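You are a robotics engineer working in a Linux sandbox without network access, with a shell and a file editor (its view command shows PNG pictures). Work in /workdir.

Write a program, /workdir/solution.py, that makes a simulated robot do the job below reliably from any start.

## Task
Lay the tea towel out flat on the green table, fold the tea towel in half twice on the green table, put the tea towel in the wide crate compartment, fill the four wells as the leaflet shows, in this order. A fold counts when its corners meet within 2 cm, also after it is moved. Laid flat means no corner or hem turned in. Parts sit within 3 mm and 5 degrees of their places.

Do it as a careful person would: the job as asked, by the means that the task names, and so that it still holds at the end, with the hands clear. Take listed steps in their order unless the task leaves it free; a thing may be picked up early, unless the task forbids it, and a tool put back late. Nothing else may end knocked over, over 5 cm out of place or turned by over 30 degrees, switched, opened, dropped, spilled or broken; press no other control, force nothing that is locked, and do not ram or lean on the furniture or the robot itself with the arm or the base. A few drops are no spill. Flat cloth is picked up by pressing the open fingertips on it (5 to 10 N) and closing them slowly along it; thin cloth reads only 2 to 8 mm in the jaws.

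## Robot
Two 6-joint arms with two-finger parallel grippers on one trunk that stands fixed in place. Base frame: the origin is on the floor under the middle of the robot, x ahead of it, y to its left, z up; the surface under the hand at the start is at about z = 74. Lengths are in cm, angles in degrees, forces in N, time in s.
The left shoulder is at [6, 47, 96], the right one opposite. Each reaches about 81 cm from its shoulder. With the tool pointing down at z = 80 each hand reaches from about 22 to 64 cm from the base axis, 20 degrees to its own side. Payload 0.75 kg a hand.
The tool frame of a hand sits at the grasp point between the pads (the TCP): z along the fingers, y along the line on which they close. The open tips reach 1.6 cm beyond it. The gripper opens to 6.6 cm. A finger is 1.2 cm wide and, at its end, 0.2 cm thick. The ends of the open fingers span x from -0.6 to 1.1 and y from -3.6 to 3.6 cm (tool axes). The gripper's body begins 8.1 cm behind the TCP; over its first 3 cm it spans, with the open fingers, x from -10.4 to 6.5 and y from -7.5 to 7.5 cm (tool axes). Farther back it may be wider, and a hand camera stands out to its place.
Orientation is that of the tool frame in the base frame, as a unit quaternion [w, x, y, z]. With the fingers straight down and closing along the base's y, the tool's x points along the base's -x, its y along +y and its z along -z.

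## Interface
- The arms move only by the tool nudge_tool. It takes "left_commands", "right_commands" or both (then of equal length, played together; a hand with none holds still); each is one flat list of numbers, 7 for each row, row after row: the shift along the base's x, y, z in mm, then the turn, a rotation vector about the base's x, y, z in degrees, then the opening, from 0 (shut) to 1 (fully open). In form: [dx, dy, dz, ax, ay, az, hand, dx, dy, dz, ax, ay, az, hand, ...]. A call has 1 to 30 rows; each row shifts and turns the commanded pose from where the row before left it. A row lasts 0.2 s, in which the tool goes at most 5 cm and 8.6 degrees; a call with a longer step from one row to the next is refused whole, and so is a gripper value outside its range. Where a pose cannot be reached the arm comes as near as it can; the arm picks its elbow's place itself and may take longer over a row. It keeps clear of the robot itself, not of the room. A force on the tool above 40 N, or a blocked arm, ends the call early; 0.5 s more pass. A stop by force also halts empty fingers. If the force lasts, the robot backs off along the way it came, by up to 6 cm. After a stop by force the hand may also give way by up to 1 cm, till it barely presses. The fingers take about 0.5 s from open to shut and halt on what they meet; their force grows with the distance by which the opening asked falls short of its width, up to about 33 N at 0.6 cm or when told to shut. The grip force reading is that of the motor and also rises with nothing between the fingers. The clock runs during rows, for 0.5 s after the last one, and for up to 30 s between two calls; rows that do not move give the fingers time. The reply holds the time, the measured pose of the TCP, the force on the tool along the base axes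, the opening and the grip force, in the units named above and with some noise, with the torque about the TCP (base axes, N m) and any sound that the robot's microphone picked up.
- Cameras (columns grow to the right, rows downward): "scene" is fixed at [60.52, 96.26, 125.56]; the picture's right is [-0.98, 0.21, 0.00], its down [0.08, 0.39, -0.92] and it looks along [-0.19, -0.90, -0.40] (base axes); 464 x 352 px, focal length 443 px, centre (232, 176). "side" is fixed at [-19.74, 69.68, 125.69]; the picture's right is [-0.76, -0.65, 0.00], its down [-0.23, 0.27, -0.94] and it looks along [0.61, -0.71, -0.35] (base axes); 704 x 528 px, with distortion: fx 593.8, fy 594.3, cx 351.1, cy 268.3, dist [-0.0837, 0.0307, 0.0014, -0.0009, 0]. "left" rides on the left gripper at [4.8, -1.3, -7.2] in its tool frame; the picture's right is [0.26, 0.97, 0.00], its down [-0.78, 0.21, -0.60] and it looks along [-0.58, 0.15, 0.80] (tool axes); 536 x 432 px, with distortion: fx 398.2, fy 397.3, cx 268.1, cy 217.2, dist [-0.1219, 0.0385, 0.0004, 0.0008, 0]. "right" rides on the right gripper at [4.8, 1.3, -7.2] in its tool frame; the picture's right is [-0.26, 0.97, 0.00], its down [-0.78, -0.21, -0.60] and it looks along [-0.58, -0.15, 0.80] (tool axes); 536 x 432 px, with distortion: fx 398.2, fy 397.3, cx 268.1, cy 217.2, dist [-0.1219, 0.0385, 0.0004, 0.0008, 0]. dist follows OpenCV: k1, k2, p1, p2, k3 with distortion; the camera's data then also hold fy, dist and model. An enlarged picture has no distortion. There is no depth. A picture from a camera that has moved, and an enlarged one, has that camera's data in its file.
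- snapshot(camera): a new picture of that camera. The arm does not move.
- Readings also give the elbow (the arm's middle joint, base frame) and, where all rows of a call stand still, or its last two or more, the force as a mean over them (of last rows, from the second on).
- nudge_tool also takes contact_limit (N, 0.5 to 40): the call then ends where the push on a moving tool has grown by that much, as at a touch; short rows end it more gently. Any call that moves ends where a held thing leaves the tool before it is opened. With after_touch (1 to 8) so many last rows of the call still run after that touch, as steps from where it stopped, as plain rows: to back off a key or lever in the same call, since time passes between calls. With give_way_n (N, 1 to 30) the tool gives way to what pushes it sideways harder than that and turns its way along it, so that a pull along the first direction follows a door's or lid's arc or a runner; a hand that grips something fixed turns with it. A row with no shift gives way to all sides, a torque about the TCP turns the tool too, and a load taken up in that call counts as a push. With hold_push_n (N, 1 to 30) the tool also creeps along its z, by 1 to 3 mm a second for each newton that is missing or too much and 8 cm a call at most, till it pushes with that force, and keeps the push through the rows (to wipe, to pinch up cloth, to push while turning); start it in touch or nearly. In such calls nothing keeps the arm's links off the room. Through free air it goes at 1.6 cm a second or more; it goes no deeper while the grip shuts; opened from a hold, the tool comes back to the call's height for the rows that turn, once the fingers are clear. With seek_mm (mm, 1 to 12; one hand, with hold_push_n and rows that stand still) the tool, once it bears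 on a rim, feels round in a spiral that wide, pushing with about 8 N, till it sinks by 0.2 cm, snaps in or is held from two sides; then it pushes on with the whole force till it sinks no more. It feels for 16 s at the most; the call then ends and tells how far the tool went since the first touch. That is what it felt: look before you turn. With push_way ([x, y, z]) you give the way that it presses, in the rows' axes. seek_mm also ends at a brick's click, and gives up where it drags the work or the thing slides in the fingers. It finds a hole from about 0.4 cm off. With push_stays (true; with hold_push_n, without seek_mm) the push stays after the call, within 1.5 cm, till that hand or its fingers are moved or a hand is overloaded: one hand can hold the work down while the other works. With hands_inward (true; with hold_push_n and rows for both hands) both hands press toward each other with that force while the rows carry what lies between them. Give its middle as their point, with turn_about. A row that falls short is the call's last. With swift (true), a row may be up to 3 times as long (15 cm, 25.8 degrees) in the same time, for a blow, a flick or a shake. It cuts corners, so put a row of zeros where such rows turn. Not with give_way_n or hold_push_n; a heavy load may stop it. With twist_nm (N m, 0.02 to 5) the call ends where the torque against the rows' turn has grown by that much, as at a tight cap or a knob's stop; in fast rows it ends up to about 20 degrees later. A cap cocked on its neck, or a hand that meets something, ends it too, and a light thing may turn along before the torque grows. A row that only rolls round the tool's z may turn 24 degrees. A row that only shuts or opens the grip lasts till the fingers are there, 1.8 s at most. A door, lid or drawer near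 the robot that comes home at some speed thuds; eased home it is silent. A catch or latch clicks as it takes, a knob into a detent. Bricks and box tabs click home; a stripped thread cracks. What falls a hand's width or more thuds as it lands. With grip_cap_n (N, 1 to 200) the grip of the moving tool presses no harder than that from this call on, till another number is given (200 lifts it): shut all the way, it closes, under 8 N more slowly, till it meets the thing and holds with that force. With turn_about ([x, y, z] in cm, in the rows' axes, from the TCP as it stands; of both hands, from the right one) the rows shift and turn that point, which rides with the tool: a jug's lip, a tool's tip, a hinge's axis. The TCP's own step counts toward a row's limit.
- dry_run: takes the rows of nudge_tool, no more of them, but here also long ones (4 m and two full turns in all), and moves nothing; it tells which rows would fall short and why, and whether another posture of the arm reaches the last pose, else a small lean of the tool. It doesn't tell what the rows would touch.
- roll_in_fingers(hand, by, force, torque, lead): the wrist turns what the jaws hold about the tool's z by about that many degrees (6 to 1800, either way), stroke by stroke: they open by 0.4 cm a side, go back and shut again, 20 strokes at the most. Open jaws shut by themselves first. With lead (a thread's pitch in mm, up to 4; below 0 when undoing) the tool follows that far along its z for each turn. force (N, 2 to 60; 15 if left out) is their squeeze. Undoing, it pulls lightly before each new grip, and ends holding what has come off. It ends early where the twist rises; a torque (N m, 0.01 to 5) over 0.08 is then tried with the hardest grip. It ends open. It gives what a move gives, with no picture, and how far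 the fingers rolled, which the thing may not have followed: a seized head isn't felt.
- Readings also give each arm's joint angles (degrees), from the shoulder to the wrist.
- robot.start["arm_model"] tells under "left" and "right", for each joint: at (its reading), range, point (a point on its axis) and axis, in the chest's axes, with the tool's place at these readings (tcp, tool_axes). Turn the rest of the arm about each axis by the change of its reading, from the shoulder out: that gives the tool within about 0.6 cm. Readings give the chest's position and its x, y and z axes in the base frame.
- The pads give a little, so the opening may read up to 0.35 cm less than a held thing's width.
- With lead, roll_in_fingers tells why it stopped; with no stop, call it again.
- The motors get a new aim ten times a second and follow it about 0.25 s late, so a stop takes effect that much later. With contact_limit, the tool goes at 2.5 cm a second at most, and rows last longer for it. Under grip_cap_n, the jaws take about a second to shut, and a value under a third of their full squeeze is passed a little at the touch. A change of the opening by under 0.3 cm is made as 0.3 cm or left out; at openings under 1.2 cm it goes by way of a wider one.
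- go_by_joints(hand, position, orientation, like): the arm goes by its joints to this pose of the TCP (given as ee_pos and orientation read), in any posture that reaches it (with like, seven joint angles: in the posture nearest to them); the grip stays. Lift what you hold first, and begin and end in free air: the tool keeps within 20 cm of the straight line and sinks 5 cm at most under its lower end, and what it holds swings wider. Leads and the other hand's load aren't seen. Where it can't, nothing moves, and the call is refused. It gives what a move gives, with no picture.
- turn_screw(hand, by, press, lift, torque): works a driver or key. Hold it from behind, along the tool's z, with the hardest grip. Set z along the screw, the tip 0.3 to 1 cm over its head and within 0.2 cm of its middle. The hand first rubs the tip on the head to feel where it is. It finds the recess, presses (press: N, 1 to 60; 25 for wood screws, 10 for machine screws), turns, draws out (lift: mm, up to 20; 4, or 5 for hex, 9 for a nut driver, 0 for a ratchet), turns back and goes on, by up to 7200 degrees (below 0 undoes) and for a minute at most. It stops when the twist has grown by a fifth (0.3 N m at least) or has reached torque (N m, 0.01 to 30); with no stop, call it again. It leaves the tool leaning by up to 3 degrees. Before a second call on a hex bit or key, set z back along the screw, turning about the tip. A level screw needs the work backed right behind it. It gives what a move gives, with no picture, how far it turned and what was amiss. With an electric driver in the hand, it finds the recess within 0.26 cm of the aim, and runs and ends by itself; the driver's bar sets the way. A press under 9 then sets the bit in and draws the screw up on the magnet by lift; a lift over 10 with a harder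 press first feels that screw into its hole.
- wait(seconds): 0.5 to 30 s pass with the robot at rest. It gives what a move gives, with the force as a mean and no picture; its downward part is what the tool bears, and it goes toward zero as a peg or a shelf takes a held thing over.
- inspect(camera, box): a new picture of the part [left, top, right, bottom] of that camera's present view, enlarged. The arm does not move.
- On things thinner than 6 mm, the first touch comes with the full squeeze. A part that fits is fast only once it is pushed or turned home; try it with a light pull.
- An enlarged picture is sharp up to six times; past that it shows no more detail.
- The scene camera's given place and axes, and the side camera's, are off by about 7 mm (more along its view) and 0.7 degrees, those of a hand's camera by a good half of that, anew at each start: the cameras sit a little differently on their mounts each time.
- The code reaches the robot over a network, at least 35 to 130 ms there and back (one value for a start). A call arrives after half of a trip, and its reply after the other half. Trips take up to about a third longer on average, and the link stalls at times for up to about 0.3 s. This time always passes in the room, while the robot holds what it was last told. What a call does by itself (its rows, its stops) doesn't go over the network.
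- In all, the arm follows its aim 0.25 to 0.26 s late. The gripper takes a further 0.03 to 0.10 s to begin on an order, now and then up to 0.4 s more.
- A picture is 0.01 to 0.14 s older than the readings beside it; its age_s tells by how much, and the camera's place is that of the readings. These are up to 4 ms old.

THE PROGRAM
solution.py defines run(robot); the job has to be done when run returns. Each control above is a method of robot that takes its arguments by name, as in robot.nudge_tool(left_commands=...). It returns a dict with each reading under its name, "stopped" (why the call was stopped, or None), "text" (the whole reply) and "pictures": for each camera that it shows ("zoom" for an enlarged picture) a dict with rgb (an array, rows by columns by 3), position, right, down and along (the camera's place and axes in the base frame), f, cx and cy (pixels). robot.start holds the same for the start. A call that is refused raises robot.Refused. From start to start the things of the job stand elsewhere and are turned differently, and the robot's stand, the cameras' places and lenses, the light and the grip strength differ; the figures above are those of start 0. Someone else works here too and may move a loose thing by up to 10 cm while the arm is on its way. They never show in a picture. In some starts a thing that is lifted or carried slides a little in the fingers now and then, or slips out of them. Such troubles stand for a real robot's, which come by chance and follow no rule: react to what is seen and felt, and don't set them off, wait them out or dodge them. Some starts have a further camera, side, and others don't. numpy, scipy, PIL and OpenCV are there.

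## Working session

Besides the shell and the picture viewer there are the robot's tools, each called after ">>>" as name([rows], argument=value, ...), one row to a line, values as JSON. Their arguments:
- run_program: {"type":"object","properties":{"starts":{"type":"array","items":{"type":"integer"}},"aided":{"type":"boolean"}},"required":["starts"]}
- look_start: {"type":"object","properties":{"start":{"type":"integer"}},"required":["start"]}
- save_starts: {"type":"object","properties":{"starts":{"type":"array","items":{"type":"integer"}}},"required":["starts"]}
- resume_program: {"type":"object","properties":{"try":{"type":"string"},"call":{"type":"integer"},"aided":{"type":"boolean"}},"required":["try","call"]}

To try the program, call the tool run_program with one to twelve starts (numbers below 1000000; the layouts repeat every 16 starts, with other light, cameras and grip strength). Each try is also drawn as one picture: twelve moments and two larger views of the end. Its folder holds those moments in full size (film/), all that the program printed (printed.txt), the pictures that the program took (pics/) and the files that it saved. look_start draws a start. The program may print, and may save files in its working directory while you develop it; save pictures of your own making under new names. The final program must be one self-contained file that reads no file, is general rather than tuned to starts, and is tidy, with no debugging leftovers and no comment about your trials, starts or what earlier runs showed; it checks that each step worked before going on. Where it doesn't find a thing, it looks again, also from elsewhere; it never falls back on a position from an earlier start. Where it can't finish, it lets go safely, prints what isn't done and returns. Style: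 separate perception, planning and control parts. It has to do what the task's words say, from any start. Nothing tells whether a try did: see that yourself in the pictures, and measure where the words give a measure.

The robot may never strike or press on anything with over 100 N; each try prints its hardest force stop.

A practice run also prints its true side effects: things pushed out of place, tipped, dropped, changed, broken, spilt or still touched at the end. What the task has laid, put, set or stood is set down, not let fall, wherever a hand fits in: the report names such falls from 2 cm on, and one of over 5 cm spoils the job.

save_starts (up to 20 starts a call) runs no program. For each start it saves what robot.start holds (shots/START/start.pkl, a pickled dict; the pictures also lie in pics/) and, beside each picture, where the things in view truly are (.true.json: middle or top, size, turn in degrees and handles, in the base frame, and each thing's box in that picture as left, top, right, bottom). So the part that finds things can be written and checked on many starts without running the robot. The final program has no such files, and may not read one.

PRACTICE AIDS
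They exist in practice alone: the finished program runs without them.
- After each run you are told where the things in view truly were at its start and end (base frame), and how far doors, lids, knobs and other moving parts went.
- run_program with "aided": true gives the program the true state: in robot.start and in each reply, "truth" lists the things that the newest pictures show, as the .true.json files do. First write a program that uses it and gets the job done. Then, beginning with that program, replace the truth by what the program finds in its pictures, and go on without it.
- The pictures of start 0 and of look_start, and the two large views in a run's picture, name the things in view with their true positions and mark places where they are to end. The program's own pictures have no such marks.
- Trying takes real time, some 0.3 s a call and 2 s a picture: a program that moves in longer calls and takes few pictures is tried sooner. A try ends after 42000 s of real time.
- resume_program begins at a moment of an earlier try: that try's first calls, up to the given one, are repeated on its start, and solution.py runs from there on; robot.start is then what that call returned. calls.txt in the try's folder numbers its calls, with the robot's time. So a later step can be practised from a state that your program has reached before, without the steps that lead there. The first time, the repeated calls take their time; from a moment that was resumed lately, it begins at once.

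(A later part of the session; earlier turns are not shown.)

```bash
cd /workdir; cat src/f_plan.py src/g_rig.py
```

```text
# ======================================================================================
# Planning
# ======================================================================================

CAMERA_PLACE = {"left": np.array([4.8, -1.3, -7.2]), "right": np.array([4.8, 1.3, -7.2])}
# The line of sight through the middle of the gap that the open fingers leave.
CAMERA_SIGHT = {"left": unit([-0.46, 0.15, 0.89]), "right": unit([-0.46, -0.15, 0.89])}
FINGERTIP = np.array([0.25, 0.0, TIP_REACH])
CRUISE_Z = 87.0
HOME = {h: Pose(np.array([33.0, 38.0 * SIDE[h], 100.0]), tool_axes()) for h in HANDS}


def viewing_pose(hand, target, distance, R):
    return Pose(np.asarray(target, float) - R @ (CAMERA_SIGHT[hand] * distance + CAMERA_PLACE[hand]), R)


# Looks over the whole table from varied postures: x and y looked at, distance, yaw, pitch, roll.
SURVEY = {
    "left": [(42, 32, 46, 0, -18, 0), (62, 34, 46, 15, 4, 0), (58, 14, 46, -20, 8, -14), (48, 26, 30, -95, 0, 10),
             (38, 14, 36, -50, -22, 6), (46, -2, 40, -25, -2, -16), (48, 0, 32, -60, 8, 0), (46, -4, 44, -95, -4, 18),
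             (44, -36, 60, -75, 26, 8), (62, -26, 56, -50, 30, -10)],
    "right": [(48, -6, 44, 25, 0, 16), (46, -8, 32, 45, 10, 0), (48, -8, 42, 75, 0, -6), (44, -34, 30, 80, -6, -14),
              (44, -46, 36, 50, -14, 10), (46, -44, 44, 0, -10, 0), (46, -48, 40, -40, -4, -14), (44, -46, 28, 10, 0, -14),
              (66, -42, 44, 0, 26, 0), (62, -34, 46, 10, 16, 14)],
}


def survey_poses():
    return [{h: viewing_pose(h, (x, y, TABLE_Z + 2), distance, tool_axes(*angles))
             for h, (x, y, distance, *angles) in zip(HANDS, looks)} for looks in zip(*(SURVEY[h] for h in HANDS))]


def tip_pose(tip, R):
    return Pose(np.asarray(tip, float) - R @ FINGERTIP, R)


def tip_of(pose):
    return pose.p + pose.R @ FINGERTIP


def reaching(arm, tip, R, margin=3.0):
    """The fingertips at a point, the tool leaned from the axes R as little as reach demands."""
    axis = at_height(-across(unit((tip - arm.shoulder)[:2])), 0.0)
    for lean in range(0, 100, 2):
        pose = tip_pose(tip, turn_matrix(axis * lean) @ R)
        if arm.inverse(pose, margin) is not None:
            return pose
    raise Failure(f"the {arm.hand} hand cannot reach {np.round(tip)}")


# ---- keeping clear

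class Block:
    """An obstacle: a box on the table whose near face may lean back."""

    def __init__(self, centre, yaw, half, top, slope=0.0):
        u, v, foot = at_height(along(yaw), 0.0), at_height(along(yaw + 90), 0.0), at_height(centre, TABLE_Z)
        self.normals = np.array([u, v, -v, unit(UP * slope - u), UP])
        faces = [foot + u * half[0], foot + v * half[1], foot - v * half[1], foot - u * half[0], UP * top]
        self.offsets = (self.normals * faces).sum(1)

    def distance(self, points):
        beyond = points @ self.normals.T - self.offsets
        return norm(np.maximum(beyond, 0)) + np.minimum(beyond.max(-1), 0)


STAND = Block((0, 0), 0, (20, 100), 83.0)
# Balls that cover the gripper's body: x, y, z in the tool frame, and radius.
GRIPPER_BALLS = np.array([(0, 5.3, -10, 2.6), (0, -5.3, -10, 2.6), (0, 0, -11, 3.6), (-7.2, 0, -10.5, 3.3),
                          (-7.5, 0, -13.5, 3.3), (4.6, 0, -9, 2.6), (0, 0, -15.5, 4), (0, 0, -20, 4)])


def arm_balls(arm, q, width):
    """Centres and radii of balls that cover a hand and its forearm."""
    tool, (elbow, wrist) = arm.forward(q), arm.links(q)[4:]
    fingers = [(0.25, side * (width / 2 + h / 4), TIP_REACH - h, 0.6 + h / 4) for side in (1, -1) for h in (0.7, 2, 4, 6.5)]
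    local = np.vstack([fingers, GRIPPER_BALLS])
    forearm = wrist + np.outer([0.2, 0.4, 0.6, 0.8], elbow - wrist)
    return np.vstack([tool.p + local[:, :3] @ tool.R.T, forearm]), np.r_[local[:, 3], [3.6] * 4]


def gap_to_blocks(balls, blocks):
    return min((block.distance(balls[0]) - balls[1]).min() for block in blocks)


def gap_between(a, b):
    return (norm(a[0][:, None] - b[0]) - a[1][:, None] - b[1]).min()


def joint_tracks(routes):
    """Fine steps through each hand's list of joint angles, with the hands in step."""
    counts = 1 + np.max([abs(np.diff(route, axis=0)).max(1) for route in routes.values()], axis=0) // 3
    times = np.concatenate([[0]] + [i + np.arange(1, n + 1) / n for i, n in enumerate(counts)])
    return {h: np.array([np.interp(times, np.arange(len(route)), q) for q in np.transpose(route)]).T
            for h, route in routes.items()}


def plan_travel(arms, now, ends, blocks):
    """Joint tracks, stage by stage, that take hands over the things and past each other."""
    def over(hand, q, z):
        pose = arms[hand].forward(q)
        if pose.p[2] >= z:
            return q
        return arms[hand].inverse(reaching(arms[hand], tip_of(raised(pose, z - pose.p[2])), pose.R, -2), -2)

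    def expand(stages, z):
        state, tracks, least = dict(now), [], 9.0
        for stage in stages:
            routes = {h: [state[h], over(h, state[h], z), over(h, q, z), q] for h, q in stage.items()}
            tracks.append(joint_tracks(routes))
            for i in range(2, len(next(iter(tracks[-1].values()))), 2):
                state.update({h: track[i] for h, track in tracks[-1].items()})
                balls = {h: arm_balls(arms[h], state[h], JAW_SPAN) for h in HANDS}
                least = min([least, gap_between(*balls.values())] + [gap_to_blocks(balls[h], blocks) for h in stage
                                                                    if balls[h][0][0, 2] > CRUISE_Z - 4])
            state.update(stage)
        return least, tracks

    home = {h: arms[h].inverse(HOME[h]) for h in HANDS}
    singly = [{h: q} for h, q in ends.items()]
    aside = [{h: home[h]} for h in HANDS]
    orders = [[ends], singly, singly[::-1]] if len(ends) == 2 else [[ends], [dict(home, **ends)]]
    orders += [[step, ends] for step in aside] + [[home, ends], aside + singly, aside[::-1] + singly[::-1]]
    best = (-math.inf, None)
    for z, stages in itertools.product((CRUISE_Z, CRUISE_Z + 8), orders):
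        best = max(best, expand(stages, z), key=lambda plan: round(plan[0], 1))
        if best[0] >= 1.0:
            break
    if best[0] < -1.0:
        raise Failure("there is no free way for the hands")
    return best[1]


def plan_look(arm, target, distance, blocks):
    """A clear pose from which a hand's camera looks at a point as steeply as reach allows."""
    target = at_height(target, TABLE_Z) if len(target) == 2 else np.asarray(target, float)
    bearing = heading(target - arm.shoulder)
    for pitch, swing in itertools.product(range(-24, 49, 4), (0, -30, 30)):
        pose = viewing_pose(arm.hand, target, distance, tool_axes(bearing + swing, pitch))
        q = arm.inverse(pose, 2)
        if q is not None and pose.p[2] > CRUISE_Z - 2 and gap_to_blocks(arm_balls(arm, q, JAW_SPAN), blocks) > 2:
            return pose
    if distance > 60:
        raise Failure(f"the {arm.hand} hand cannot look at {np.round(target)}")
    return plan_look(arm, target, distance + 6, blocks)


# ---- pinching and carrying cloth

class Pinch:
    """One fingertip stands on the cloth at a spot; the other sweeps the hem up against it."""

    def __init__(self, arm, spot, out, width, yaw, pitch, layers=1, sweep=1.0):
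        self.arm, self.spot, self.out, self.width, self.yaw, self.pitch = arm, spot, out, width, yaw, pitch
        self.step, self.sweep = 0.1 * layers * (layers > 1), sweep
        self.turn = 0.0

    def pose(self, width, z):
        """The hand with the jaws that wide and the outer fingertip at the height z."""
        slope = self.step / max(width + 0.2, 1.5)
        R = turn_matrix(at_height(across(self.out), 0.0) * math.degrees(math.asin(slope))) @ tool_axes(self.yaw, self.pitch)
        middle = self.spot + self.out * (self.width - self.sweep * (self.width - width)) / 2
        return tip_pose(at_height(middle, z + (width / 2 + 0.1) * slope + 0.6 * abs(R[2, 0])), R)

    def carried(self, tip, turn=None):
        """The hand with the pinched spot at a point, turned about the vertical since the pinch."""
        return reaching(self.arm, tip, tool_axes(self.yaw + (self.turn if turn is None else turn)))


def pinch_options(arm, spot, out, width, blocks, turn=0.0, **kind):
    """The ways to make a pinch that is later turned by so much, with their costs."""
    bearing = heading(spot - arm.shoulder[:2])
    for flip in (90, -90):
        yaw = bearing + wrap(heading(out) + flip - bearing)
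        for pitch in sorted(range(-36, 46, 3), key=abs):
            pinch = Pinch(arm, spot, out, width, yaw, pitch, **kind)
            joints = [arm.inverse(pinch.pose(w, TABLE_Z + z), 2) for w, z in ((width, 0), (width, 2.5), (0.4, 0), (0.4, 2.5))]
            if all(q is not None for q in joints) and gap_to_blocks(arm_balls(arm, joints[0], width), blocks) > 0.5:
                roll = max(abs(yaw - bearing), abs(yaw + turn - bearing))
                yield abs(pitch) + 0.1 * roll + 2 * max(0, roll - 135), pinch
                break


# ======================================================================================
# Control
# ======================================================================================

class Rig:
    """Moves the hands to true poses, making up for joint errors, sag and friction."""

    ROW_TIME = 0.2

    def __init__(self, robot):
        self.robot = robot
        self.reading = robot.start
        self.arms = {h: Arm(h, robot.start) for h in HANDS}
        self.blocks = [STAND]
        self.width = {h: JAW_SPAN for h in HANDS}
        self.push = {h: 0.0 for h in HANDS}
        self.goal, self.aim, self.drag, self.pivot, self.unsure = {}, {}, {}, {}, {}
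        for hand in HANDS:
            self.drag[hand] = np.zeros(6)
            self.resync(hand)

    # ---- readings

    def read_joints(self, hand):
        return np.array(self.reading[hand + "_joint angles"], float)[Arm.JOINTS]

    def joints(self, hand):
        q = self.read_joints(hand)
        return q + self.arms[hand].offset(q)

    def pose(self, hand):
        return self.arms[hand].forward(self.joints(hand))

    def opening(self, hand):
        return self.reading[hand + "_opening"]

    def force(self, hand):
        return np.array(self.reading[hand + "_force"], float)

    def look(self, hand):
        picture = self.robot.snapshot(camera=hand)["pictures"][hand]
        return View(picture, self.arms[hand], self.read_joints(hand), self.opening(hand))

    # ---- moving

    def aim_for(self, hand, q):
        """The pose to ask for so that the joints come to rest at the true angles q."""
        arm = self.arms[hand]
        return arm.forward(q - arm.offset(q) - arm.rest_error(q, self.drag[hand], self.push[hand]))

    def resync(self, hand):
        """Take the motors' aim anew from where the hand rests."""
        self.goal[hand] = self.pivot[hand] = self.joints(hand)
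        self.aim[hand] = self.aim_for(hand, self.goal[hand])
        self.unsure[hand] = False

    def target(self, hand):
        """The true pose that the hand was last sent to."""
        return self.arms[hand].forward(self.goal[hand])

    def next_row(self, hand, q, width, push, swift):
        """The row that takes the hand on to the joint angles q."""
        self.push[hand] = push
        moved = q - self.pivot[hand]
        self.drag[hand] = np.where(abs(moved) > 0.2, np.sign(moved), self.drag[hand])
        self.pivot[hand] = np.where(moved * self.drag[hand] > 0, q, self.pivot[hand])
        before, after = self.aim[hand], self.aim_for(hand, q)
        after = blend(before, after, 1 / max(1.0, pose_gap(before, after, 4.9, 8.4) / (3 if swift else 1)))
        self.goal[hand], self.aim[hand], self.width[hand] = q, after, width
        return [*(after.p - before.p) * 10, *turn_vector(after.R @ before.R.T), min(1.0, width / JAW_SPAN)]

    def play(self, tracks, widths=None, pushes=None, **options):
        """Run rows of joint angles, jaw widths and downward pushes per hand; False if cut short."""
        count = max(len(track) for track in tracks.values())
        for first in range(0, count, 30):
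            commands = {}
            for hand, track in tracks.items():
                columns = track, (widths or {}).get(hand, [self.width[hand]]), (pushes or {}).get(hand, [0.0])
                rows = [self.next_row(hand, *(column[min(i, len(column) - 1)] for column in columns),
                                      options.get("swift")) for i in range(first, min(first + 30, count))]
                commands[hand + "_commands"] = [float(x) for row in rows for x in row]
            self.reading = self.robot.nudge_tool(**commands, **options)
            if self.reading["stopped"] or "out of reach" in self.reading["text"]:
                for hand in tracks:
                    self.resync(hand)
                    self.unsure[hand] = True
                return False
        return True

    def track(self, hand, poses, counts, by_joints=False):
        """Joint angles row by row, from the hand's goal through the poses."""
        arm, track = self.arms[hand], []
        q, pose = self.goal[hand], self.target(hand)
        for goal, count in zip(poses, counts):
            end = arm.inverse(goal, -6)
            for share in np.arange(1, count + 1) / count:
                if by_joints and end is not None:
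                    track.append(q + (end - q) * share)
                else:
                    track.append(arm.inverse(blend(pose, goal, share), -6))
            if any(step is None for step in track) or (by_joints and abs(end - q).max() > 200):
                raise Failure(f"the {hand} hand cannot reach {np.round(goal.p)}")
            q, pose = end, goal
        return track

    def follow(self, fine, speed, widths=None, ease=True, calm=False, **options):
        """Run finely stepped joint tracks at speed cm/s; calm ones do not set hanging cloth swinging."""
        step, rows = min(speed * self.ROW_TIME, 3.6), 1e-6
        for hand, joints in fine.items():
            poses = [self.arms[hand].forward(q) for q in joints]
            gaps = [pose_gap(a, b, step, min(6.5, 2 + 2 * step)) for a, b in zip(poses, poses[1:])]
            rows = np.maximum(rows, np.maximum(gaps, abs(np.diff(joints, axis=0)).max(1) / 11))
        clock = np.r_[0, np.cumsum(rows)]
        times = np.linspace(0, clock[-1], math.ceil(clock[-1]) + 1)
        times = np.r_[times[1:-1], times[-1] - times[1] * np.array([0.35, 0.08] * (ease and not calm) + [0])]
        times = np.pad(times, 3 * calm, constant_values=(0, times[-1]))
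        window = np.ones(4) / 4 if calm else np.ones(1)
        tracks = {h: list(np.array([np.convolve(np.interp(times, clock, q), window, "valid") for q in joints.T]).T)
                  for h, joints in fine.items()}
        return self.play(tracks, {h: [w] for h, w in (widths or {}).items()}, **options)

    def move(self, paths, speed=15.0, by_joints=False, **options):
        """Move the hands together through their poses (one or a list per hand)."""
        paths = {h: [p] if isinstance(p, Pose) else list(p) for h, p in paths.items()}
        counts = np.max([[1 + int(pose_gap(a, b, 1.5, 4)) for a, b in zip([self.target(h)] + poses, poses)]
                         for h, poses in paths.items()], axis=0)
        fine = {h: np.array([self.goal[h]] + self.track(h, poses, counts, by_joints)) for h, poses in paths.items()}
        return self.follow(fine, speed, **options)

    def travel(self, goals, widths=None, speed=20.0, ease=True):
        """Take hands to poses by a free way; a hand that is in the way goes home."""
        ends = {h: self.arms[h].inverse(pose, -2) for h, pose in goals.items()}
        if any(q is None for q in ends.values()):
            raise Failure("a hand cannot reach its goal")
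        stages = plan_travel(self.arms, self.goal, ends, self.blocks)
        for stage in stages:
            last = stage is stages[-1]
            if not self.follow(stage, speed, widths, ease and last) and not last:
                raise Failure("a hand was stopped on its way")

    def settle(self, hands, tolerance=0.15, tries=3):
        """Correct what the hands, in free air, are still off their goals."""
        for _ in range(tries):
            goals = {h: self.goal[h] for h in hands if norm(self.pose(h).p - self.target(h).p) > tolerance}
            if not goals:
                return
            for hand in goals:
                self.resync(hand)
            self.play({h: [q, q] for h, q in goals.items()})

    def jaws(self, widths, rows=2, goals=None, **options):
        """Open or shut the jaws evenly over so many rows, while the hands go on to goals."""
        goals = {h: (goals or {}).get(h, raised(self.target(h), 0.02)) for h in widths}
        tracks = {h: self.track(h, [goals[h]], [rows + 1]) for h in widths}
        ramps = {h: np.linspace(self.width[h], w, rows + 1)[1:] for h, w in widths.items()}
        return self.play(tracks, ramps, **options)

    # ---- cloth

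    def pinch(self, pinches, push=7.0, rows=6):
        """Press the fingertips down, shut them along the table and lift; returns the hands that hold."""
        z = TABLE_Z + 0.2
        self.travel({h: k.pose(k.width, z + 2.3) for h, k in pinches.items()},
                    {h: k.width for h, k in pinches.items()}, ease=False)
        self.move({h: k.pose(k.width, z + 1.2) for h, k in pinches.items()}, 8)
        self.settle(pinches, 0.2, 2)
        down = {h: k.pose(k.width, z) for h, k in pinches.items()}
        self.play({h: self.track(h, [pose, pose], [3, 3]) for h, pose in down.items()}, None,
                  {h: [0, 0, 0, push / 2, push] for h in down})
        level = {h: z + np.clip(self.pose(h).p[2] - pose.p[2], -0.5, 0.8) for h, pose in down.items()}
        widths = {h: [*np.linspace(k.width, 0, rows + 1), 0, 0] for h, k in pinches.items()}
        tracks = {h: self.track(h, [k.pose(max(0.4, w), level[h]) for w in [k.width] + widths[h][:-1]], [1] * (rows + 3))
                  for h, k in pinches.items()}
        self.play(tracks, widths, {h: [push] for h in pinches})
        self.move({h: k.pose(0.4, z + 2.5) for h, k in pinches.items()}, 7, ease=False)
        return [h for h in pinches if self.holds_cloth(h)]

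    def holds_cloth(self, hand):
        return self.opening(hand) > 0.07

    def carry(self, pinches, stations, speed=12.0, **options):
        """Take pinched cloth through stations, each of which gives per hand a point and a turn."""
        paths = {h: [k.carried(*station[h]) for station in stations] for h, k in pinches.items()}
        for hand, pinch in pinches.items():
            pinch.turn = stations[-1][hand][1]
        return self.move(paths, speed, by_joints=True, **options)

    def let_go(self, pinches, width=3.5, rise=5.0):
        """Open the outer fingers only, and rise."""
        outs = {h: at_height(along(heading(k.out) + k.turn), 0.0) for h, k in pinches.items()}
        tips = {h: tip_of(self.target(h)) + outs[h] * (width / 2 - 0.2) for h in pinches}
        self.jaws({h: width for h in pinches}, 4, {h: k.carried(tips[h]) for h, k in pinches.items()})
        self.move({h: k.carried(tips[h] + UP * rise) for h, k in pinches.items()}, 10, ease=False)
```

```bash
cd /workdir/dev; cat tools.py devkit.py; cat cl3.py cl4.py
```

```text
import pickle,json,glob,numpy as np,cv2
from PIL import Image
from scipy.spatial.transform import Rotation as Rot
def truth(s):
    seen={}
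    for f in sorted(glob.glob(f'/workdir/shots/{s%16}/pics/*.true.json')):
        for t in json.load(open(f))['things']: seen[t['name']]=t
    return seen
def start(s): return pickle.load(open(f'/workdir/shots/{s}/start.pkl','rb'))
def camR(p): return np.array([p['right'],p['down'],p['along']]).T
def proj(p,X,R=None,c=None):
    R=camR(p) if R is None else R; c=p['position'] if c is None else c
    Y=(np.asarray(X,float)-c)@R; x=Y[...,0]/Y[...,2]; y=Y[...,1]/Y[...,2]
    k1,k2,p1,p2,k3=p.get('dist',[0]*5); r2=x*x+y*y; k=1+k1*r2+k2*r2*r2
    return np.stack([p['f']*(x*k+2*p1*x*y+p2*(r2+2*x*x))+p['cx'],p.get('fy',p['f'])*(y*k+p1*(r2+2*y*y)+2*p2*x*y)+p['cy']],-1)
def shape(t):
    a,b,h=np.array(t['size'])/2; n=t['name']
    th=np.linspace(0,2*np.pi,48)
    if n=='candle tin': P=[(a*np.cos(u),a*np.sin(u),z) for u in th for z in(-h,h)]
    elif 'bottle' in n: P=[(r*np.cos(u),r*np.sin(u),z) for u in th for r,z in((a,-h),(a,1.0),(1.0,h))]
    else: P=[(x,y,z) for x in(-a,a) for y in(-b,b) for z in(-h,h)]
    return Rot.from_euler('z',t['yaw'],degrees=True).apply(P)+t['centre']
def sheet(ims,cols,out,scale=1):
    ims=[np.asarray(Image.open(i).convert('RGB')) if isinstance(i,str) else i for i in ims]
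    ims=[np.dstack([i]*3) if i.ndim==2 else i for i in ims]
    if scale!=1: ims=[cv2.resize(i,None,fx=scale,fy=scale,interpolation=cv2.INTER_AREA if scale<1 else cv2.INTER_CUBIC) for i in ims]
    h=max(i.shape[0] for i in ims); w=max(i.shape[1] for i in ims)
    W=np.zeros((h*((len(ims)+cols-1)//cols),w*cols,3),np.uint8)
    for k,i in enumerate(ims): W[(k//cols)*h:(k//cols)*h+i.shape[0],(k%cols)*w:(k%cols)*w+i.shape[1]]=i
    Image.fromarray(W).save('/workdir/view/'+out)
np.set_printoptions(precision=2,suppress=True,linewidth=220)
def load(run,core,cal=None):
    """views of a run, with the call number and the truth of the moment"""
    import os
    L=pickle.load(open(f'/workdir/runs/{run}/log.pkl','rb')); st=L[0][2]
    s=int(run.split('start')[1].split('_')[0])
    if 'arm_model' not in st: st=start(s%16)
    arms={h:core.Arm(h,st) for h in core.HANDS}
    f=f'/workdir/runs/{run}/cal.pkl'
    if not os.path.exists(f): f=f'/workdir/runs/005_start{s}/cal.pkl'
    for h,e in (cal or pickle.load(open(f,'rb'))).items(): arms[h].errors=e
    out=[]; last=L[0][2]; T={}
    for i,(n,kw,r) in enumerate(L):
        if 'left_ee_pos' in r: last=r
        T=dict(T,**{t['name']:t for t in r.get('truth',[])})
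        if n=='snapshot' and kw['camera'] in core.HANDS:
            h=kw['camera']; v=core.View(r['pictures'][h],arms[h],np.array(last[h+'_joint angles'])[core.Arm.JOINTS],last[h+'_opening']); v.n=i; v.truth=T; out.append(v)
    return arms,out
def rect(v,z,x0,x1,y0,y1,res=.2):
    X,Y=np.meshgrid(np.arange(x1,x0,-res),np.arange(y1,y0,-res),indexing='ij')
    u=v.project(np.dstack([X,Y,np.full_like(X,z)])).astype(np.float32)
    return cv2.remap(v.rgb,u[...,0],u[...,1],cv2.INTER_LINEAR)


# ---- development only
import pickle, time, os, sys, traceback
np.set_printoptions(precision=2, suppress=True, linewidth=200)
T0 = time.time(); np.set_printoptions(legacy='1.25')
class Tap:
    def __init__(s, robot):
        s.robot = robot; s.start = robot.start; s.Refused = robot.Refused; s.log = [('start', {}, robot.start)]
        s.truth = {t['name']: t for t in robot.start.get('truth', [])}; s.out = open('dev.txt', 'w'); s.t = robot.start.get('t', 0); s.n = 0
    def say(s, *a):
        print('[%d %.0fs %.0fr]' % (s.n, s.t, time.time() - T0), *a, file=s.out, flush=True)
    def __getattr__(s, name):
        def call(**kw):
            r = getattr(s.robot, name)(**kw); s.n += 1
            s.log.append((name, kw, r)); s.t = r.get('t', s.t)
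            for t in r.get('truth', []): s.truth[t['name']] = t
            odd = [(k + ': ' + str(r[k]))[:130] for k in r if not k.startswith(('left_', 'right_', 'chest', 'left joints', 'right joints', 'stops so', 'stopped in')) and k not in ('t', 'text', 'pictures', 'truth', 'taken', 'head pan, tilt') and r[k] is not None]
            if odd and name != 'inspect': s.say('NOTE', name, odd)
            return r
        return call
    def save(s):
        pickle.dump(s.log, open('log.pkl', 'wb'))
def report(g, tag=''):
    for h in HANDS:
        a, b = g.pose(h), g.target(h)
        g.robot.say(tag, h[0], a.p, 'err', a.p - b.p, turn_vector(a.R @ b.R.T).round(1), 'F', g.force(h), 'op', g.opening(h), g.reading[h + '_finger_force'])
def run(robot):
    tap = Tap(robot)
    try:
        main(tap)
    except Exception:
        print(traceback.format_exc()[-250:]); tap.say(traceback.format_exc())
    tap.save()
Corner=namedtuple('Corner','p a b')
def tw(g,tag):
    g.robot.snapshot(camera='scene'); T=g.robot.truth['tea towel']
    g.robot.say(tag,'open',T['lies_open'],'top',T['top_z'],T['own_corners']); return np.array(T['own_corners'])[:,:2]
def both(g,tag):
    if 'side' in g.robot.start['pictures']: g.robot.snapshot(camera='side')
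    return tw(g,tag)
def corners(g): return np.array(g.robot.truth['tea towel']['own_corners'])[:,:2]
def rep(g,hands,tag):
    for h in hands:
        a,b=g.pose(h),g.target(h); g.robot.say(tag,h[0],'tip',tip_of(a),'err',tip_of(a)-tip_of(b),'op',g.opening(h))
def corner_pinch(g,h,c,want,k=0,swings=range(-45,46,15),inner=3.4,sweep=1.0):
    """c.a is the hem to hang from; want is the heading that it is to take"""
    m=unit(c.a+c.b); turn=wrap(want-heading(c.a)); opts=[]; side=np.sign(across(c.a)@c.b)
    for sw in swings:
        out=along(heading(-m)+sw*side); e=c.p+m*2.2+out*1.556/math.cos(math.radians(45-abs(sw))); i=inner+.4*k-.6*abs(sw)/45
        opts+=[(cost+.3*abs(sw),p) for cost,p in pinch_options(g.arms[h],e-out*i,out,i+1.4,g.blocks,turn,sweep=sweep)]
    if not opts: raise Failure('no pinch %s %s'%(h,c.p))
    p=min(opts,key=lambda o:o[0])[1]; p.corner=c; p.inset=np.array([(p.spot-c.p)@c.a,(p.spot-c.p)@c.b]); p.want=turn; return p
def sure(g,make,hands):
    G={}; todo=list(hands)
    for k in range(4):
        now={h:make(h,k) for h in todo}; held=g.pinch(now); G.update(now)
        g.robot.say('TRY',k,{h:(g.opening(h),round(now[h].width,1),now[h].pitch,now[h].sweep) for h in now})
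        todo=[h for h in todo if h not in held]
        if not todo: return G
        [g.look(h) for h in todo]; tw(g,'retry')
    raise Failure('no grip')
def pair(mid,z,angle,span,turns): return {h:(at_height(mid+along(angle)*span/2*SIDE[h],z),turns[h]) for h in HANDS}
def hoist(g,G,place,top,span):
    tips={h:tip_of(g.target(h)) for h in HANDS}; mid=(tips['left']+tips['right'])/2; d=(tips['left']-tips['right'])[:2]; a0=heading(d); s0=min(norm(d),span)
    return [pair(mid[:2]+(place-mid[:2])*t**2,mid[2]+(top-mid[2])*min(1,t*1.3),a0+wrap(90-a0)*t,s0+(span-s0)*t,{h:G[h].turn+(G[h].want-G[h].turn)*t for h in G}) for t in np.linspace(0,1,11)[1:]]
def look_over(g,tag,at,dist=40,gap=11):
    g.travel({h:viewing_pose(h,(at[0],at[1]+SIDE[h]*gap,74),dist,tool_axes(-SIDE[h]*25,-4)) for h in HANDS},{h:6.6 for h in HANDS})
    [g.look(h) for h in HANDS]; return tw(g,tag)
def flat_corner(C,i,j):
    k=(2*i-j)%4; a=unit(C[j]-C[i]); b=across(a)*np.sign(across(a)@(C[k]-C[i])); return Corner(C[i],a,b)
def hang_lay(g,G,y,long=45.,short=30.4,x1=29.5,drop=1.5):
    span=long-sum(k.inset[0] for k in G.values()); L=short-np.mean([k.inset[1] for k in G.values()]); top=74+L+2.5; x0=x1+L+5; T={h:G[h].want for h in G}
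    g.carry(G,hoist(g,G,np.array([x0,y]),top,span),15,rest=3); tw(g,'hang')
    g.carry(G,[pair(np.array([x0-d,y]),74+z,90,span,T) for d,z in((8,L-2.5),(x0-x1-7,6),(x0-x1-1,drop+.5),(x0-x1,drop))],12); rep(g,G,'laid'); tw(g,'laid'); g.let_go(G)
def park(g,name,to):
    t=g.robot.truth[name]; c=np.array(t['centre']); top=t['foot_top_z'][1]; arm=g.arms['left']; az=heading(c-arm.shoulder)
    yaw=az if 'tin' in name or 'bottle' in name else az+wrap(t['yaw']-az,180); z=top-(3.5 if 'bottle' in name else 1.8)
    for pitch in range(0,46,3):
        P=Pose(at_height(c,z),tool_axes(yaw,pitch)); Q=Pose(at_height(to,z+.1),tool_axes(heading(np.array(to)-arm.shoulder[:2]),pitch))
        if all(arm.inverse(raised(x,d),2) is not None for x in(P,Q) for d in(0,10)): break
    g.travel({'left':raised(P,8)},{'left':6.6 if 'tin' in name else 5.5},ease=False); g.move({'left':P}); g.jaws({'left':0},2,grip_cap_n=15)
    g.move({'left':[raised(P,9),raised(Q,9),Q]},by_joints=True); g.jaws({'left':6.6},grip_cap_n=200); g.move({'left':raised(Q,9)},ease=False)
def start_up(robot):
    g=Rig(robot); N=int(os.getcwd().split('start')[-1]); S=N%16
    for h in HANDS: g.arms[h].errors=np.array(CAL[N][h]); g.resync(h)
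    g.blocks+=[Block((42,-34),0,(14,14.4),77.6),Block((73.5,-25),6,(9.7,21),100.5,.5)]
    g.travel({h:Pose(np.array([34,SIDE[h]*25,100.]),tool_axes(0)) for h in HANDS},ease=False)
    for n,to in {3:[('blue matchbox',(66,42)),('wax melt bar',(59,50)),('candle tin',(38,49))],5:[('blue matchbox',(66,38)),('wax melt bar',(48,50)),('small oil bottle',(36,50))]}[S]:
        park(g,n,to)
        if n=='candle tin':
            g.travel({'left':viewing_pose('left',(44,38,74),40,tool_axes(0,-10))}); g.look('left')
            if norm(np.array(robot.truth[n]['centre'][:2])-to)>4: park(g,n,to)
    return g,S,(N//16)*2+(S==5)
def flatten(g,S,sweep,y=9.5,drop=1.5):
    outs={3:(65,-105),5:(62,-108)}[S]; tw(g,'parked')
    def make(h,k):
        o=outs[h=='right']; s=SIDE[h]; return corner_pinch(g,h,Corner(corners(g)[2 if s>0 else 3],along(o-135*s),along(o+135*s)),-90*s,k,sweep=sweep)
    G=sure(g,make,HANDS); T={h:G[h].want for h in G}
    g.carry(G,hoist(g,G,np.array([29.5,-2]),118.5,25),18,rest=3); tw(g,'hang')
    g.carry(G,[pair(np.array([29.5+d,-2]),z,90,25,T) for d,z in((8,113),(24,97.5))],14); g.jaws({'right':6.6})
    g.move({'right':[G['right'].carried(np.array([52,-26,100.])),viewing_pose('right',(30,4,74),34,tool_axes(70,12))]},20,True); g.look('right'); C=tw(g,'let go')
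    def make(h,k):
        C=corners(g); b=unit(C[0]-C[1]); return corner_pinch(g,h,Corner(C[1],across(b),b),90,k,sweep=sweep)
    G['right']=sure(g,make,['right'])['right']; L=G['left']; L.inset=L.inset[::-1]; L.want+=90
    hang_lay(g,G,y,drop=drop); C=look_over(g,'lay2',(42,y))
    if max(abs(norm(C-np.roll(C,1,0))-[45,30.3,45,30.3]))>1.6:
        G=sure(g,lambda h,k:corner_pinch(g,h,flat_corner(corners(g),*((2,1) if h=='left' else (1,2))),-90*SIDE[h],k,sweep=sweep),HANDS)
        hang_lay(g,G,y,drop=drop); look_over(g,'lay3',(42,y))
def hem_pinch(g,h,c,s,want,k=0,inner=3.4,layers=1):
    """on the hem along c.a, s from the corner; want is the heading that c.a is to take"""
    i=inner+.4*k; turn=wrap(want-heading(c.a)); spot=c.p+c.a*s+c.b*i
    opts=list(pinch_options(g.arms[h],spot,-c.b,min(6.5,i+1.4+.3*(layers>1)),g.blocks,turn,layers=layers))
    if not opts: raise Failure('no hem pinch %s %s'%(h,spot))
    p=min(opts,key=lambda o:o[0])[1]; p.corner=c; p.inset=np.array([s,i]); p.want=turn; return p
def start_up(robot):
    g=Rig(robot); N=int(os.getcwd().split('start')[-1]); S=N%16
    for h in HANDS: g.arms[h].errors=np.array(CAL[N][h]); g.resync(h)
    g.blocks+=[Block((42,-34),0,(14,14.4),77.6),Block((73.5,-25),6,(9.7,21),100.5,.5) if S==3 else Block((73.5,-38),-8,(9.7,21),100.5,.5)]
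    g.travel({h:Pose(np.array([34,SIDE[h]*25,100.]),tool_axes(0)) for h in HANDS},ease=False)
    for n,to in {3:[('wax melt bar',(67,34)),('small oil bottle',(67,50)),('blue matchbox',(67,42)),('candle tin',(59,50))],5:[('blue matchbox',(67,34)),('wax melt bar',(67,42)),('small oil bottle',(68,50))]}[S]:
        park(g,n,to)
    return g,S,(N//16)*2+(S==5)
def near_pair(g,s,inner=3.4): return sure(g,lambda h,k:hem_pinch(g,h,flat_corner(corners(g),*((2,1) if h=='left' else (1,2))),s,-90*SIDE[h],k,inner),HANDS)
def hoist(g,G,place,top,span,angle=90):
    tips={h:tip_of(g.target(h)) for h in HANDS}; mid=(tips['left']+tips['right'])/2; d=(tips['left']-tips['right'])[:2]; a0=heading(d); s0=min(norm(d),span)
    return [pair(mid[:2]+(place-mid[:2])*t**2,mid[2]+(top-mid[2])*min(1,t*1.3),a0+wrap(angle-a0)*t,s0+(span-s0)*t,{h:G[h].turn+(G[h].want-G[h].turn)*t for h in G}) for t in np.linspace(0,1,11)[1:]]
def flatten(g,S,s,y=11,drop=1.2):
    o={3:65,5:62}[S]; tw(g,'parked')
    def make(h,k):
        if h=='left': return corner_pinch(g,h,Corner(corners(g)[2],along(o-135),along(o+135)),0,k)
        return hem_pinch(g,h,Corner(corners(g)[3],along(42),along(132)),5.5,180,k)
    G=sure(g,make,HANDS); span=29.5-2.4-5.5
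    g.carry(G,hoist(g,G,np.array([42,-11]),118.5,span,180),18,rest=3); tw(g,'hang'); T={h:G[h].want for h in G}
    g.carry(G,[pair(np.array([42,-11+d]),z,180,span,T) for d,z in((6,114),(17,102))],14); g.jaws({'right':6.6})
    g.move({'left':[G['left'].carried(np.array([31,11,97.])),G['left'].carried(np.array([31,17,94.]))],'right':[G['right'].carried(np.array([54,-6,106.])),viewing_pose('right',(36,-6,74),34,tool_axes(45,0))]},20,True); g.look('right'); C=tw(g,'let go')
    def make(h,k):
        C=corners(g); b=unit(C[0]-C[1]); return hem_pinch(g,h,Corner(C[1],across(b),b),5,90,k)
    G['right']=sure(g,make,['right'])['right']; L=G['left']; L.inset=L.inset[::-1]
    hang_lay(g,G,y,drop=drop); C=look_over(g,'lay2',(42,y))
    if max(abs(norm(C-np.roll(C,1,0))-[45,30.3,45,30.3]))>1.3:
        hang_lay(g,near_pair(g,s),y,drop=drop); look_over(g,'lay3',(42,y))
def fold1(g,s,drop,apex,y=12.5):
    G=near_pair(g,s); tw(g,'gripped')
    span=45.2-2*s; L=30.4-np.mean([k.inset[1] for k in G.values()]); R=L-15.2; T={h:G[h].want for h in G}; x0=27.5
    at=lambda d,z:pair(np.array([x0+d,y]),74+z,90,span,T)
    g.carry(G,hoist(g,G,np.array([36,y]),74+L+3,span)+[at(0,L+3)],14,rest=3); both(g,'hung')
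    g.carry(G,[at(1,L+1.5),at(9,L-3),at(9+R+2,R-1.5)],10); C=tw(g,'flipped'); [g.look(h) for h in G]
    def aim(h,C):
        c=flat_corner(C,*((3,0) if h=='left' else (0,3))); return c.p+c.a*(G[h].inset[0]+.1)+c.b*(G[h].inset[1]-.3),c.b
    arc=lambda C,d,z:{h:(at_height(aim(h,C)[0]+aim(h,C)[1]*d,74+z),T[h]) for h in G}
    g.carry(G,[arc(C,R,apex*R),arc(C,.55*R,(apex-.2)*R)],10); [g.look(h) for h in G]; C=tw(g,'over0')
    g.carry(G,[arc(C,.28*R,.5*R)],10); [g.look(h) for h in G]; C=tw(g,'over')
    g.carry(G,[arc(C,.06*R,.25*R),arc(C,0,drop+.2)],7); rep(g,G,'down'); tw(g,'held1')
    g.let_go(G,rise=9); [g.look(h) for h in G]; C=look_over(g,'FOLD1',(38,y),30,15); g.robot.say('GAP1',C[2]-C[3],C[1]-C[0])
def skid(g,h,a,b,width=5.,push=4.,z=74.4):
    """press on the cloth at a=(xy,yaw) and move it to b"""
    arm=g.arms[h]; n=2+int(max(norm(b[0]-a[0])/1.6,abs(b[1]-a[1])/5))
    def at(t,dz,pitch,extra=0):
        R=tool_axes(a[1]+(b[1]-a[1])*t,pitch); return tip_pose(at_height(a[0]+(b[0]-a[0])*t+extra,z+dz+.6*abs(R[2,0])),R)
    pitch=next(p for p in sorted(range(-36,46,3),key=abs) if all(arm.inverse(at(t,dz,p),2) is not None for t in(0,.5,1) for dz in(0,2.5)))
    g.travel({h:at(0,2.3,pitch)},{h:width},ease=False); g.move({h:at(0,1.2,pitch)},8); g.settle([h],.25,1)
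    g.play({h:g.track(h,[at(0,0,pitch)]*2,[3,3])},None,{h:[0,0,0,push/2,push]}); dz=float(np.clip(g.pose(h).p[2]-at(0,0,pitch).p[2],-.5,.8)); first=tip_of(g.pose(h))
    g.play({h:g.track(h,[at(t,dz,pitch) for t in np.r_[np.linspace(0,1,n+1)[1:],1]],[1]*(n+1))},None,{h:[push]})
    g.robot.say('skid',pitch,round(dz,2),tip_of(g.pose(h))-first,b[0]-a[0],g.force(h))
    g.resync(h); g.move({h:raised(g.target(h),3)},8,ease=False)
def fold2E(g,side,over,tilt,apex,edge=55.):
    h='left'; C=corners(g); Rt,Lf=(C[0]+C[1])/2,(C[2]+C[3])/2; u=unit(Lf-Rt); a=Lf-across(u)*7.4-u*5.8
    g.travel({'right':HOME['right']},ease=False)
    skid(g,h,(a,heading(u)-180),(np.array([37.,edge+over-5.8]),-90))
    g.travel({h:viewing_pose(h,(35,edge-2,74),28,tool_axes(0,-8)),'right':viewing_pose('right',(35,edge+over-43,74),30,tool_axes(60,10))},{x:6.6 for x in HANDS}); [g.look(x) for x in HANDS]; C=both(g,'overhang')
    Rt,Lf=(C[0]+C[1])/2,(C[2]+C[3])/2; u=unit(Lf-Rt); w=-across(u); gap=.9; t=(edge+gap-(Rt+w*side)[1])/u[1]; tip=Rt+w*side+u*t; inner=45-t; yaw=heading(u)-90; g.robot.say('inner',inner,tip)
    P=lambda xy,z,roll,yaw=yaw:tip_pose(at_height(xy,z),tool_axes(yaw,0,roll))
    g.travel({h:P(tip+u*7,87,-78),'right':HOME['right']},{h:6.2},ease=False); g.move({h:[P(tip+u*7,73.7,-78),P(tip+u*1,73.7,-78)]},12); g.settle([h],.2,2); g.look(h)
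    g.move({h:P(tip,73.7,-78)},6); g.jaws({h:0},6,{h:P(tip,74.3,-78)}); g.play({h:[g.goal[h]]*2}); rep(g,[h],'edge grip'); g.look(h); C=both(g,'gripped2')
    if not g.holds_cloth(h): raise Failure('no edge grip')
    R=22.5-inner
    def arc(C,d,z,roll):
        c=(C[0]+C[1])/2; v=unit(tip-w*side-c); return P(c-across(v)*side+v*(inner+d),74+z,roll,heading(v)-90)
    g.move({h:[arc(C,2*R-1,2.5,-68),arc(C,2*R-5,7,-50),arc(C,2*R-12,apex*.8,-25),arc(C,R,apex,-5)]},10,True); g.look(h); C=both(g,'apex2')
    g.move({h:[arc(C,11,apex*.8,15),arc(C,4,7.5,tilt-8)]},10,True); g.look(h); C=both(g,'over2')
    g.move({h:[arc(C,.3,3.5,tilt),arc(C,-.2,1.0,tilt)]},7,True); rep(g,[h],'down'); g.look(h); both(g,'held2')
    g.jaws({h:1.6},3,{h:arc(C,.2,1.4,tilt)}); g.move({h:[arc(C,-inner-1,1.6,tilt-10),arc(C,-inner-3,6,tilt-25)]},7,ease=False)
    C=both(g,'FOLD2'); g.robot.say('GAP2',C-C.mean(0),round(norm(C[:,None]-C).max(),2)); c=C.mean(0)
    g.travel({h:viewing_pose(h,(c[0]+6,c[1]+8,74),32,tool_axes(-60,0))},{h:6.6}); g.look(h); return u
def transfer(g,kind,u):
    h='right'; c=corners(g).mean(0); w=-across(u); mid=c+w*7.4+u*11; box=np.array([42,-30.5])
    turn={'T3':-90,'T1':0,'T4':90}[kind]; goal=np.array([41.,-1.5 if turn else 2]); y0=-55-turn*.75
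    skid(g,'left',(mid,y0+heading(u)-90),(goal,y0+turn),6.,4.,74.6)
    g.travel({'left':HOME['left'],h:viewing_pose(h,(41,-3,74),32,tool_axes(50,5))},{x:6.6 for x in HANDS}); g.look(h); C=both(g,'SKID'); g.robot.say('GAPs',C-C.mean(0),round(norm(C[:,None]-C).max(),2))
    c=C.mean(0); Q=np.array(g.robot.truth['tea towel']['corners'])[:,:2]; g.robot.say('quad',Q); near=Q[:,1].min()
    def make(h,k):
        if kind=='T1': return hem_pinch(g,h,Corner(np.array([c[0],C[:,1].min()]),along(0),along(90)),5,90,k,3.6+min(1,np.ptp(C[:,1])),4)
        if kind=='T4': return hem_pinch(g,h,Corner(np.array([c[0],C[:,1].min()]),along(180),along(90)),7.5,180,k,3.6+min(1,np.ptp(C[:,1])),4)
        return hem_pinch(g,h,Corner(np.array([c[0],np.sort(Q[:,1])[:2].mean()]),along(0),along(90)),11,0,k,3.6,4)
    G=sure(g,make,[h]); k=G[h]; g.look(h); both(g,'gripped3'); p=tip_of(g.target(h)); inner=k.inset[1]
    at=lambda x,y,z,t=0:{h:(np.array([x,y,74.5+z]),90*t)}
    if kind=='T1':
        L=22.5-inner; a=box[0]-15; b=box[0]+11.6-inner; y=box[1]+5-7.6
        g.carry(G,[at(p[0],p[1]+2,8),at(p[0],p[1]+8,L+2),at(p[0],p[1]+6,L+6,.1),at((p[0]+a)/2,(p[1]+y)/2,L+6,.5),at(a,y,L+6,1)],10,rest=3); both(g,'hang3')
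        g.carry(G,[at(a,y,L+2.5,1),at(a+(b-a)*.25,y,L-1,1),at(a+(b-a)*.75,y,8,1),at(b,y,3.5,1),at(b,y,1.2,1)],8)
    else:
        x=box[0]+(3.7 if kind=='T4' else 0); b=box[1]-8.6+inner
        g.carry(G,[at(x,p[1]-2,5),at(x,-15,8.5),at(x,-23,8.5)],8); both(g,'hang3'); g.carry(G,[at(x,b+4,6),at(x,b,3.5),at(x,b,1.2)],8)
    both(g,'held3'); g.let_go(G,3,10); C=tw(g,'MOVED'); g.robot.say('GAP3',C-C.mean(0),round(norm(C[:,None]-C).max(),2))
    g.travel({h:viewing_pose(h,(*box,74),32,tool_axes(20,-5))},{h:6.6}); g.look(h); both(g,'end')
```

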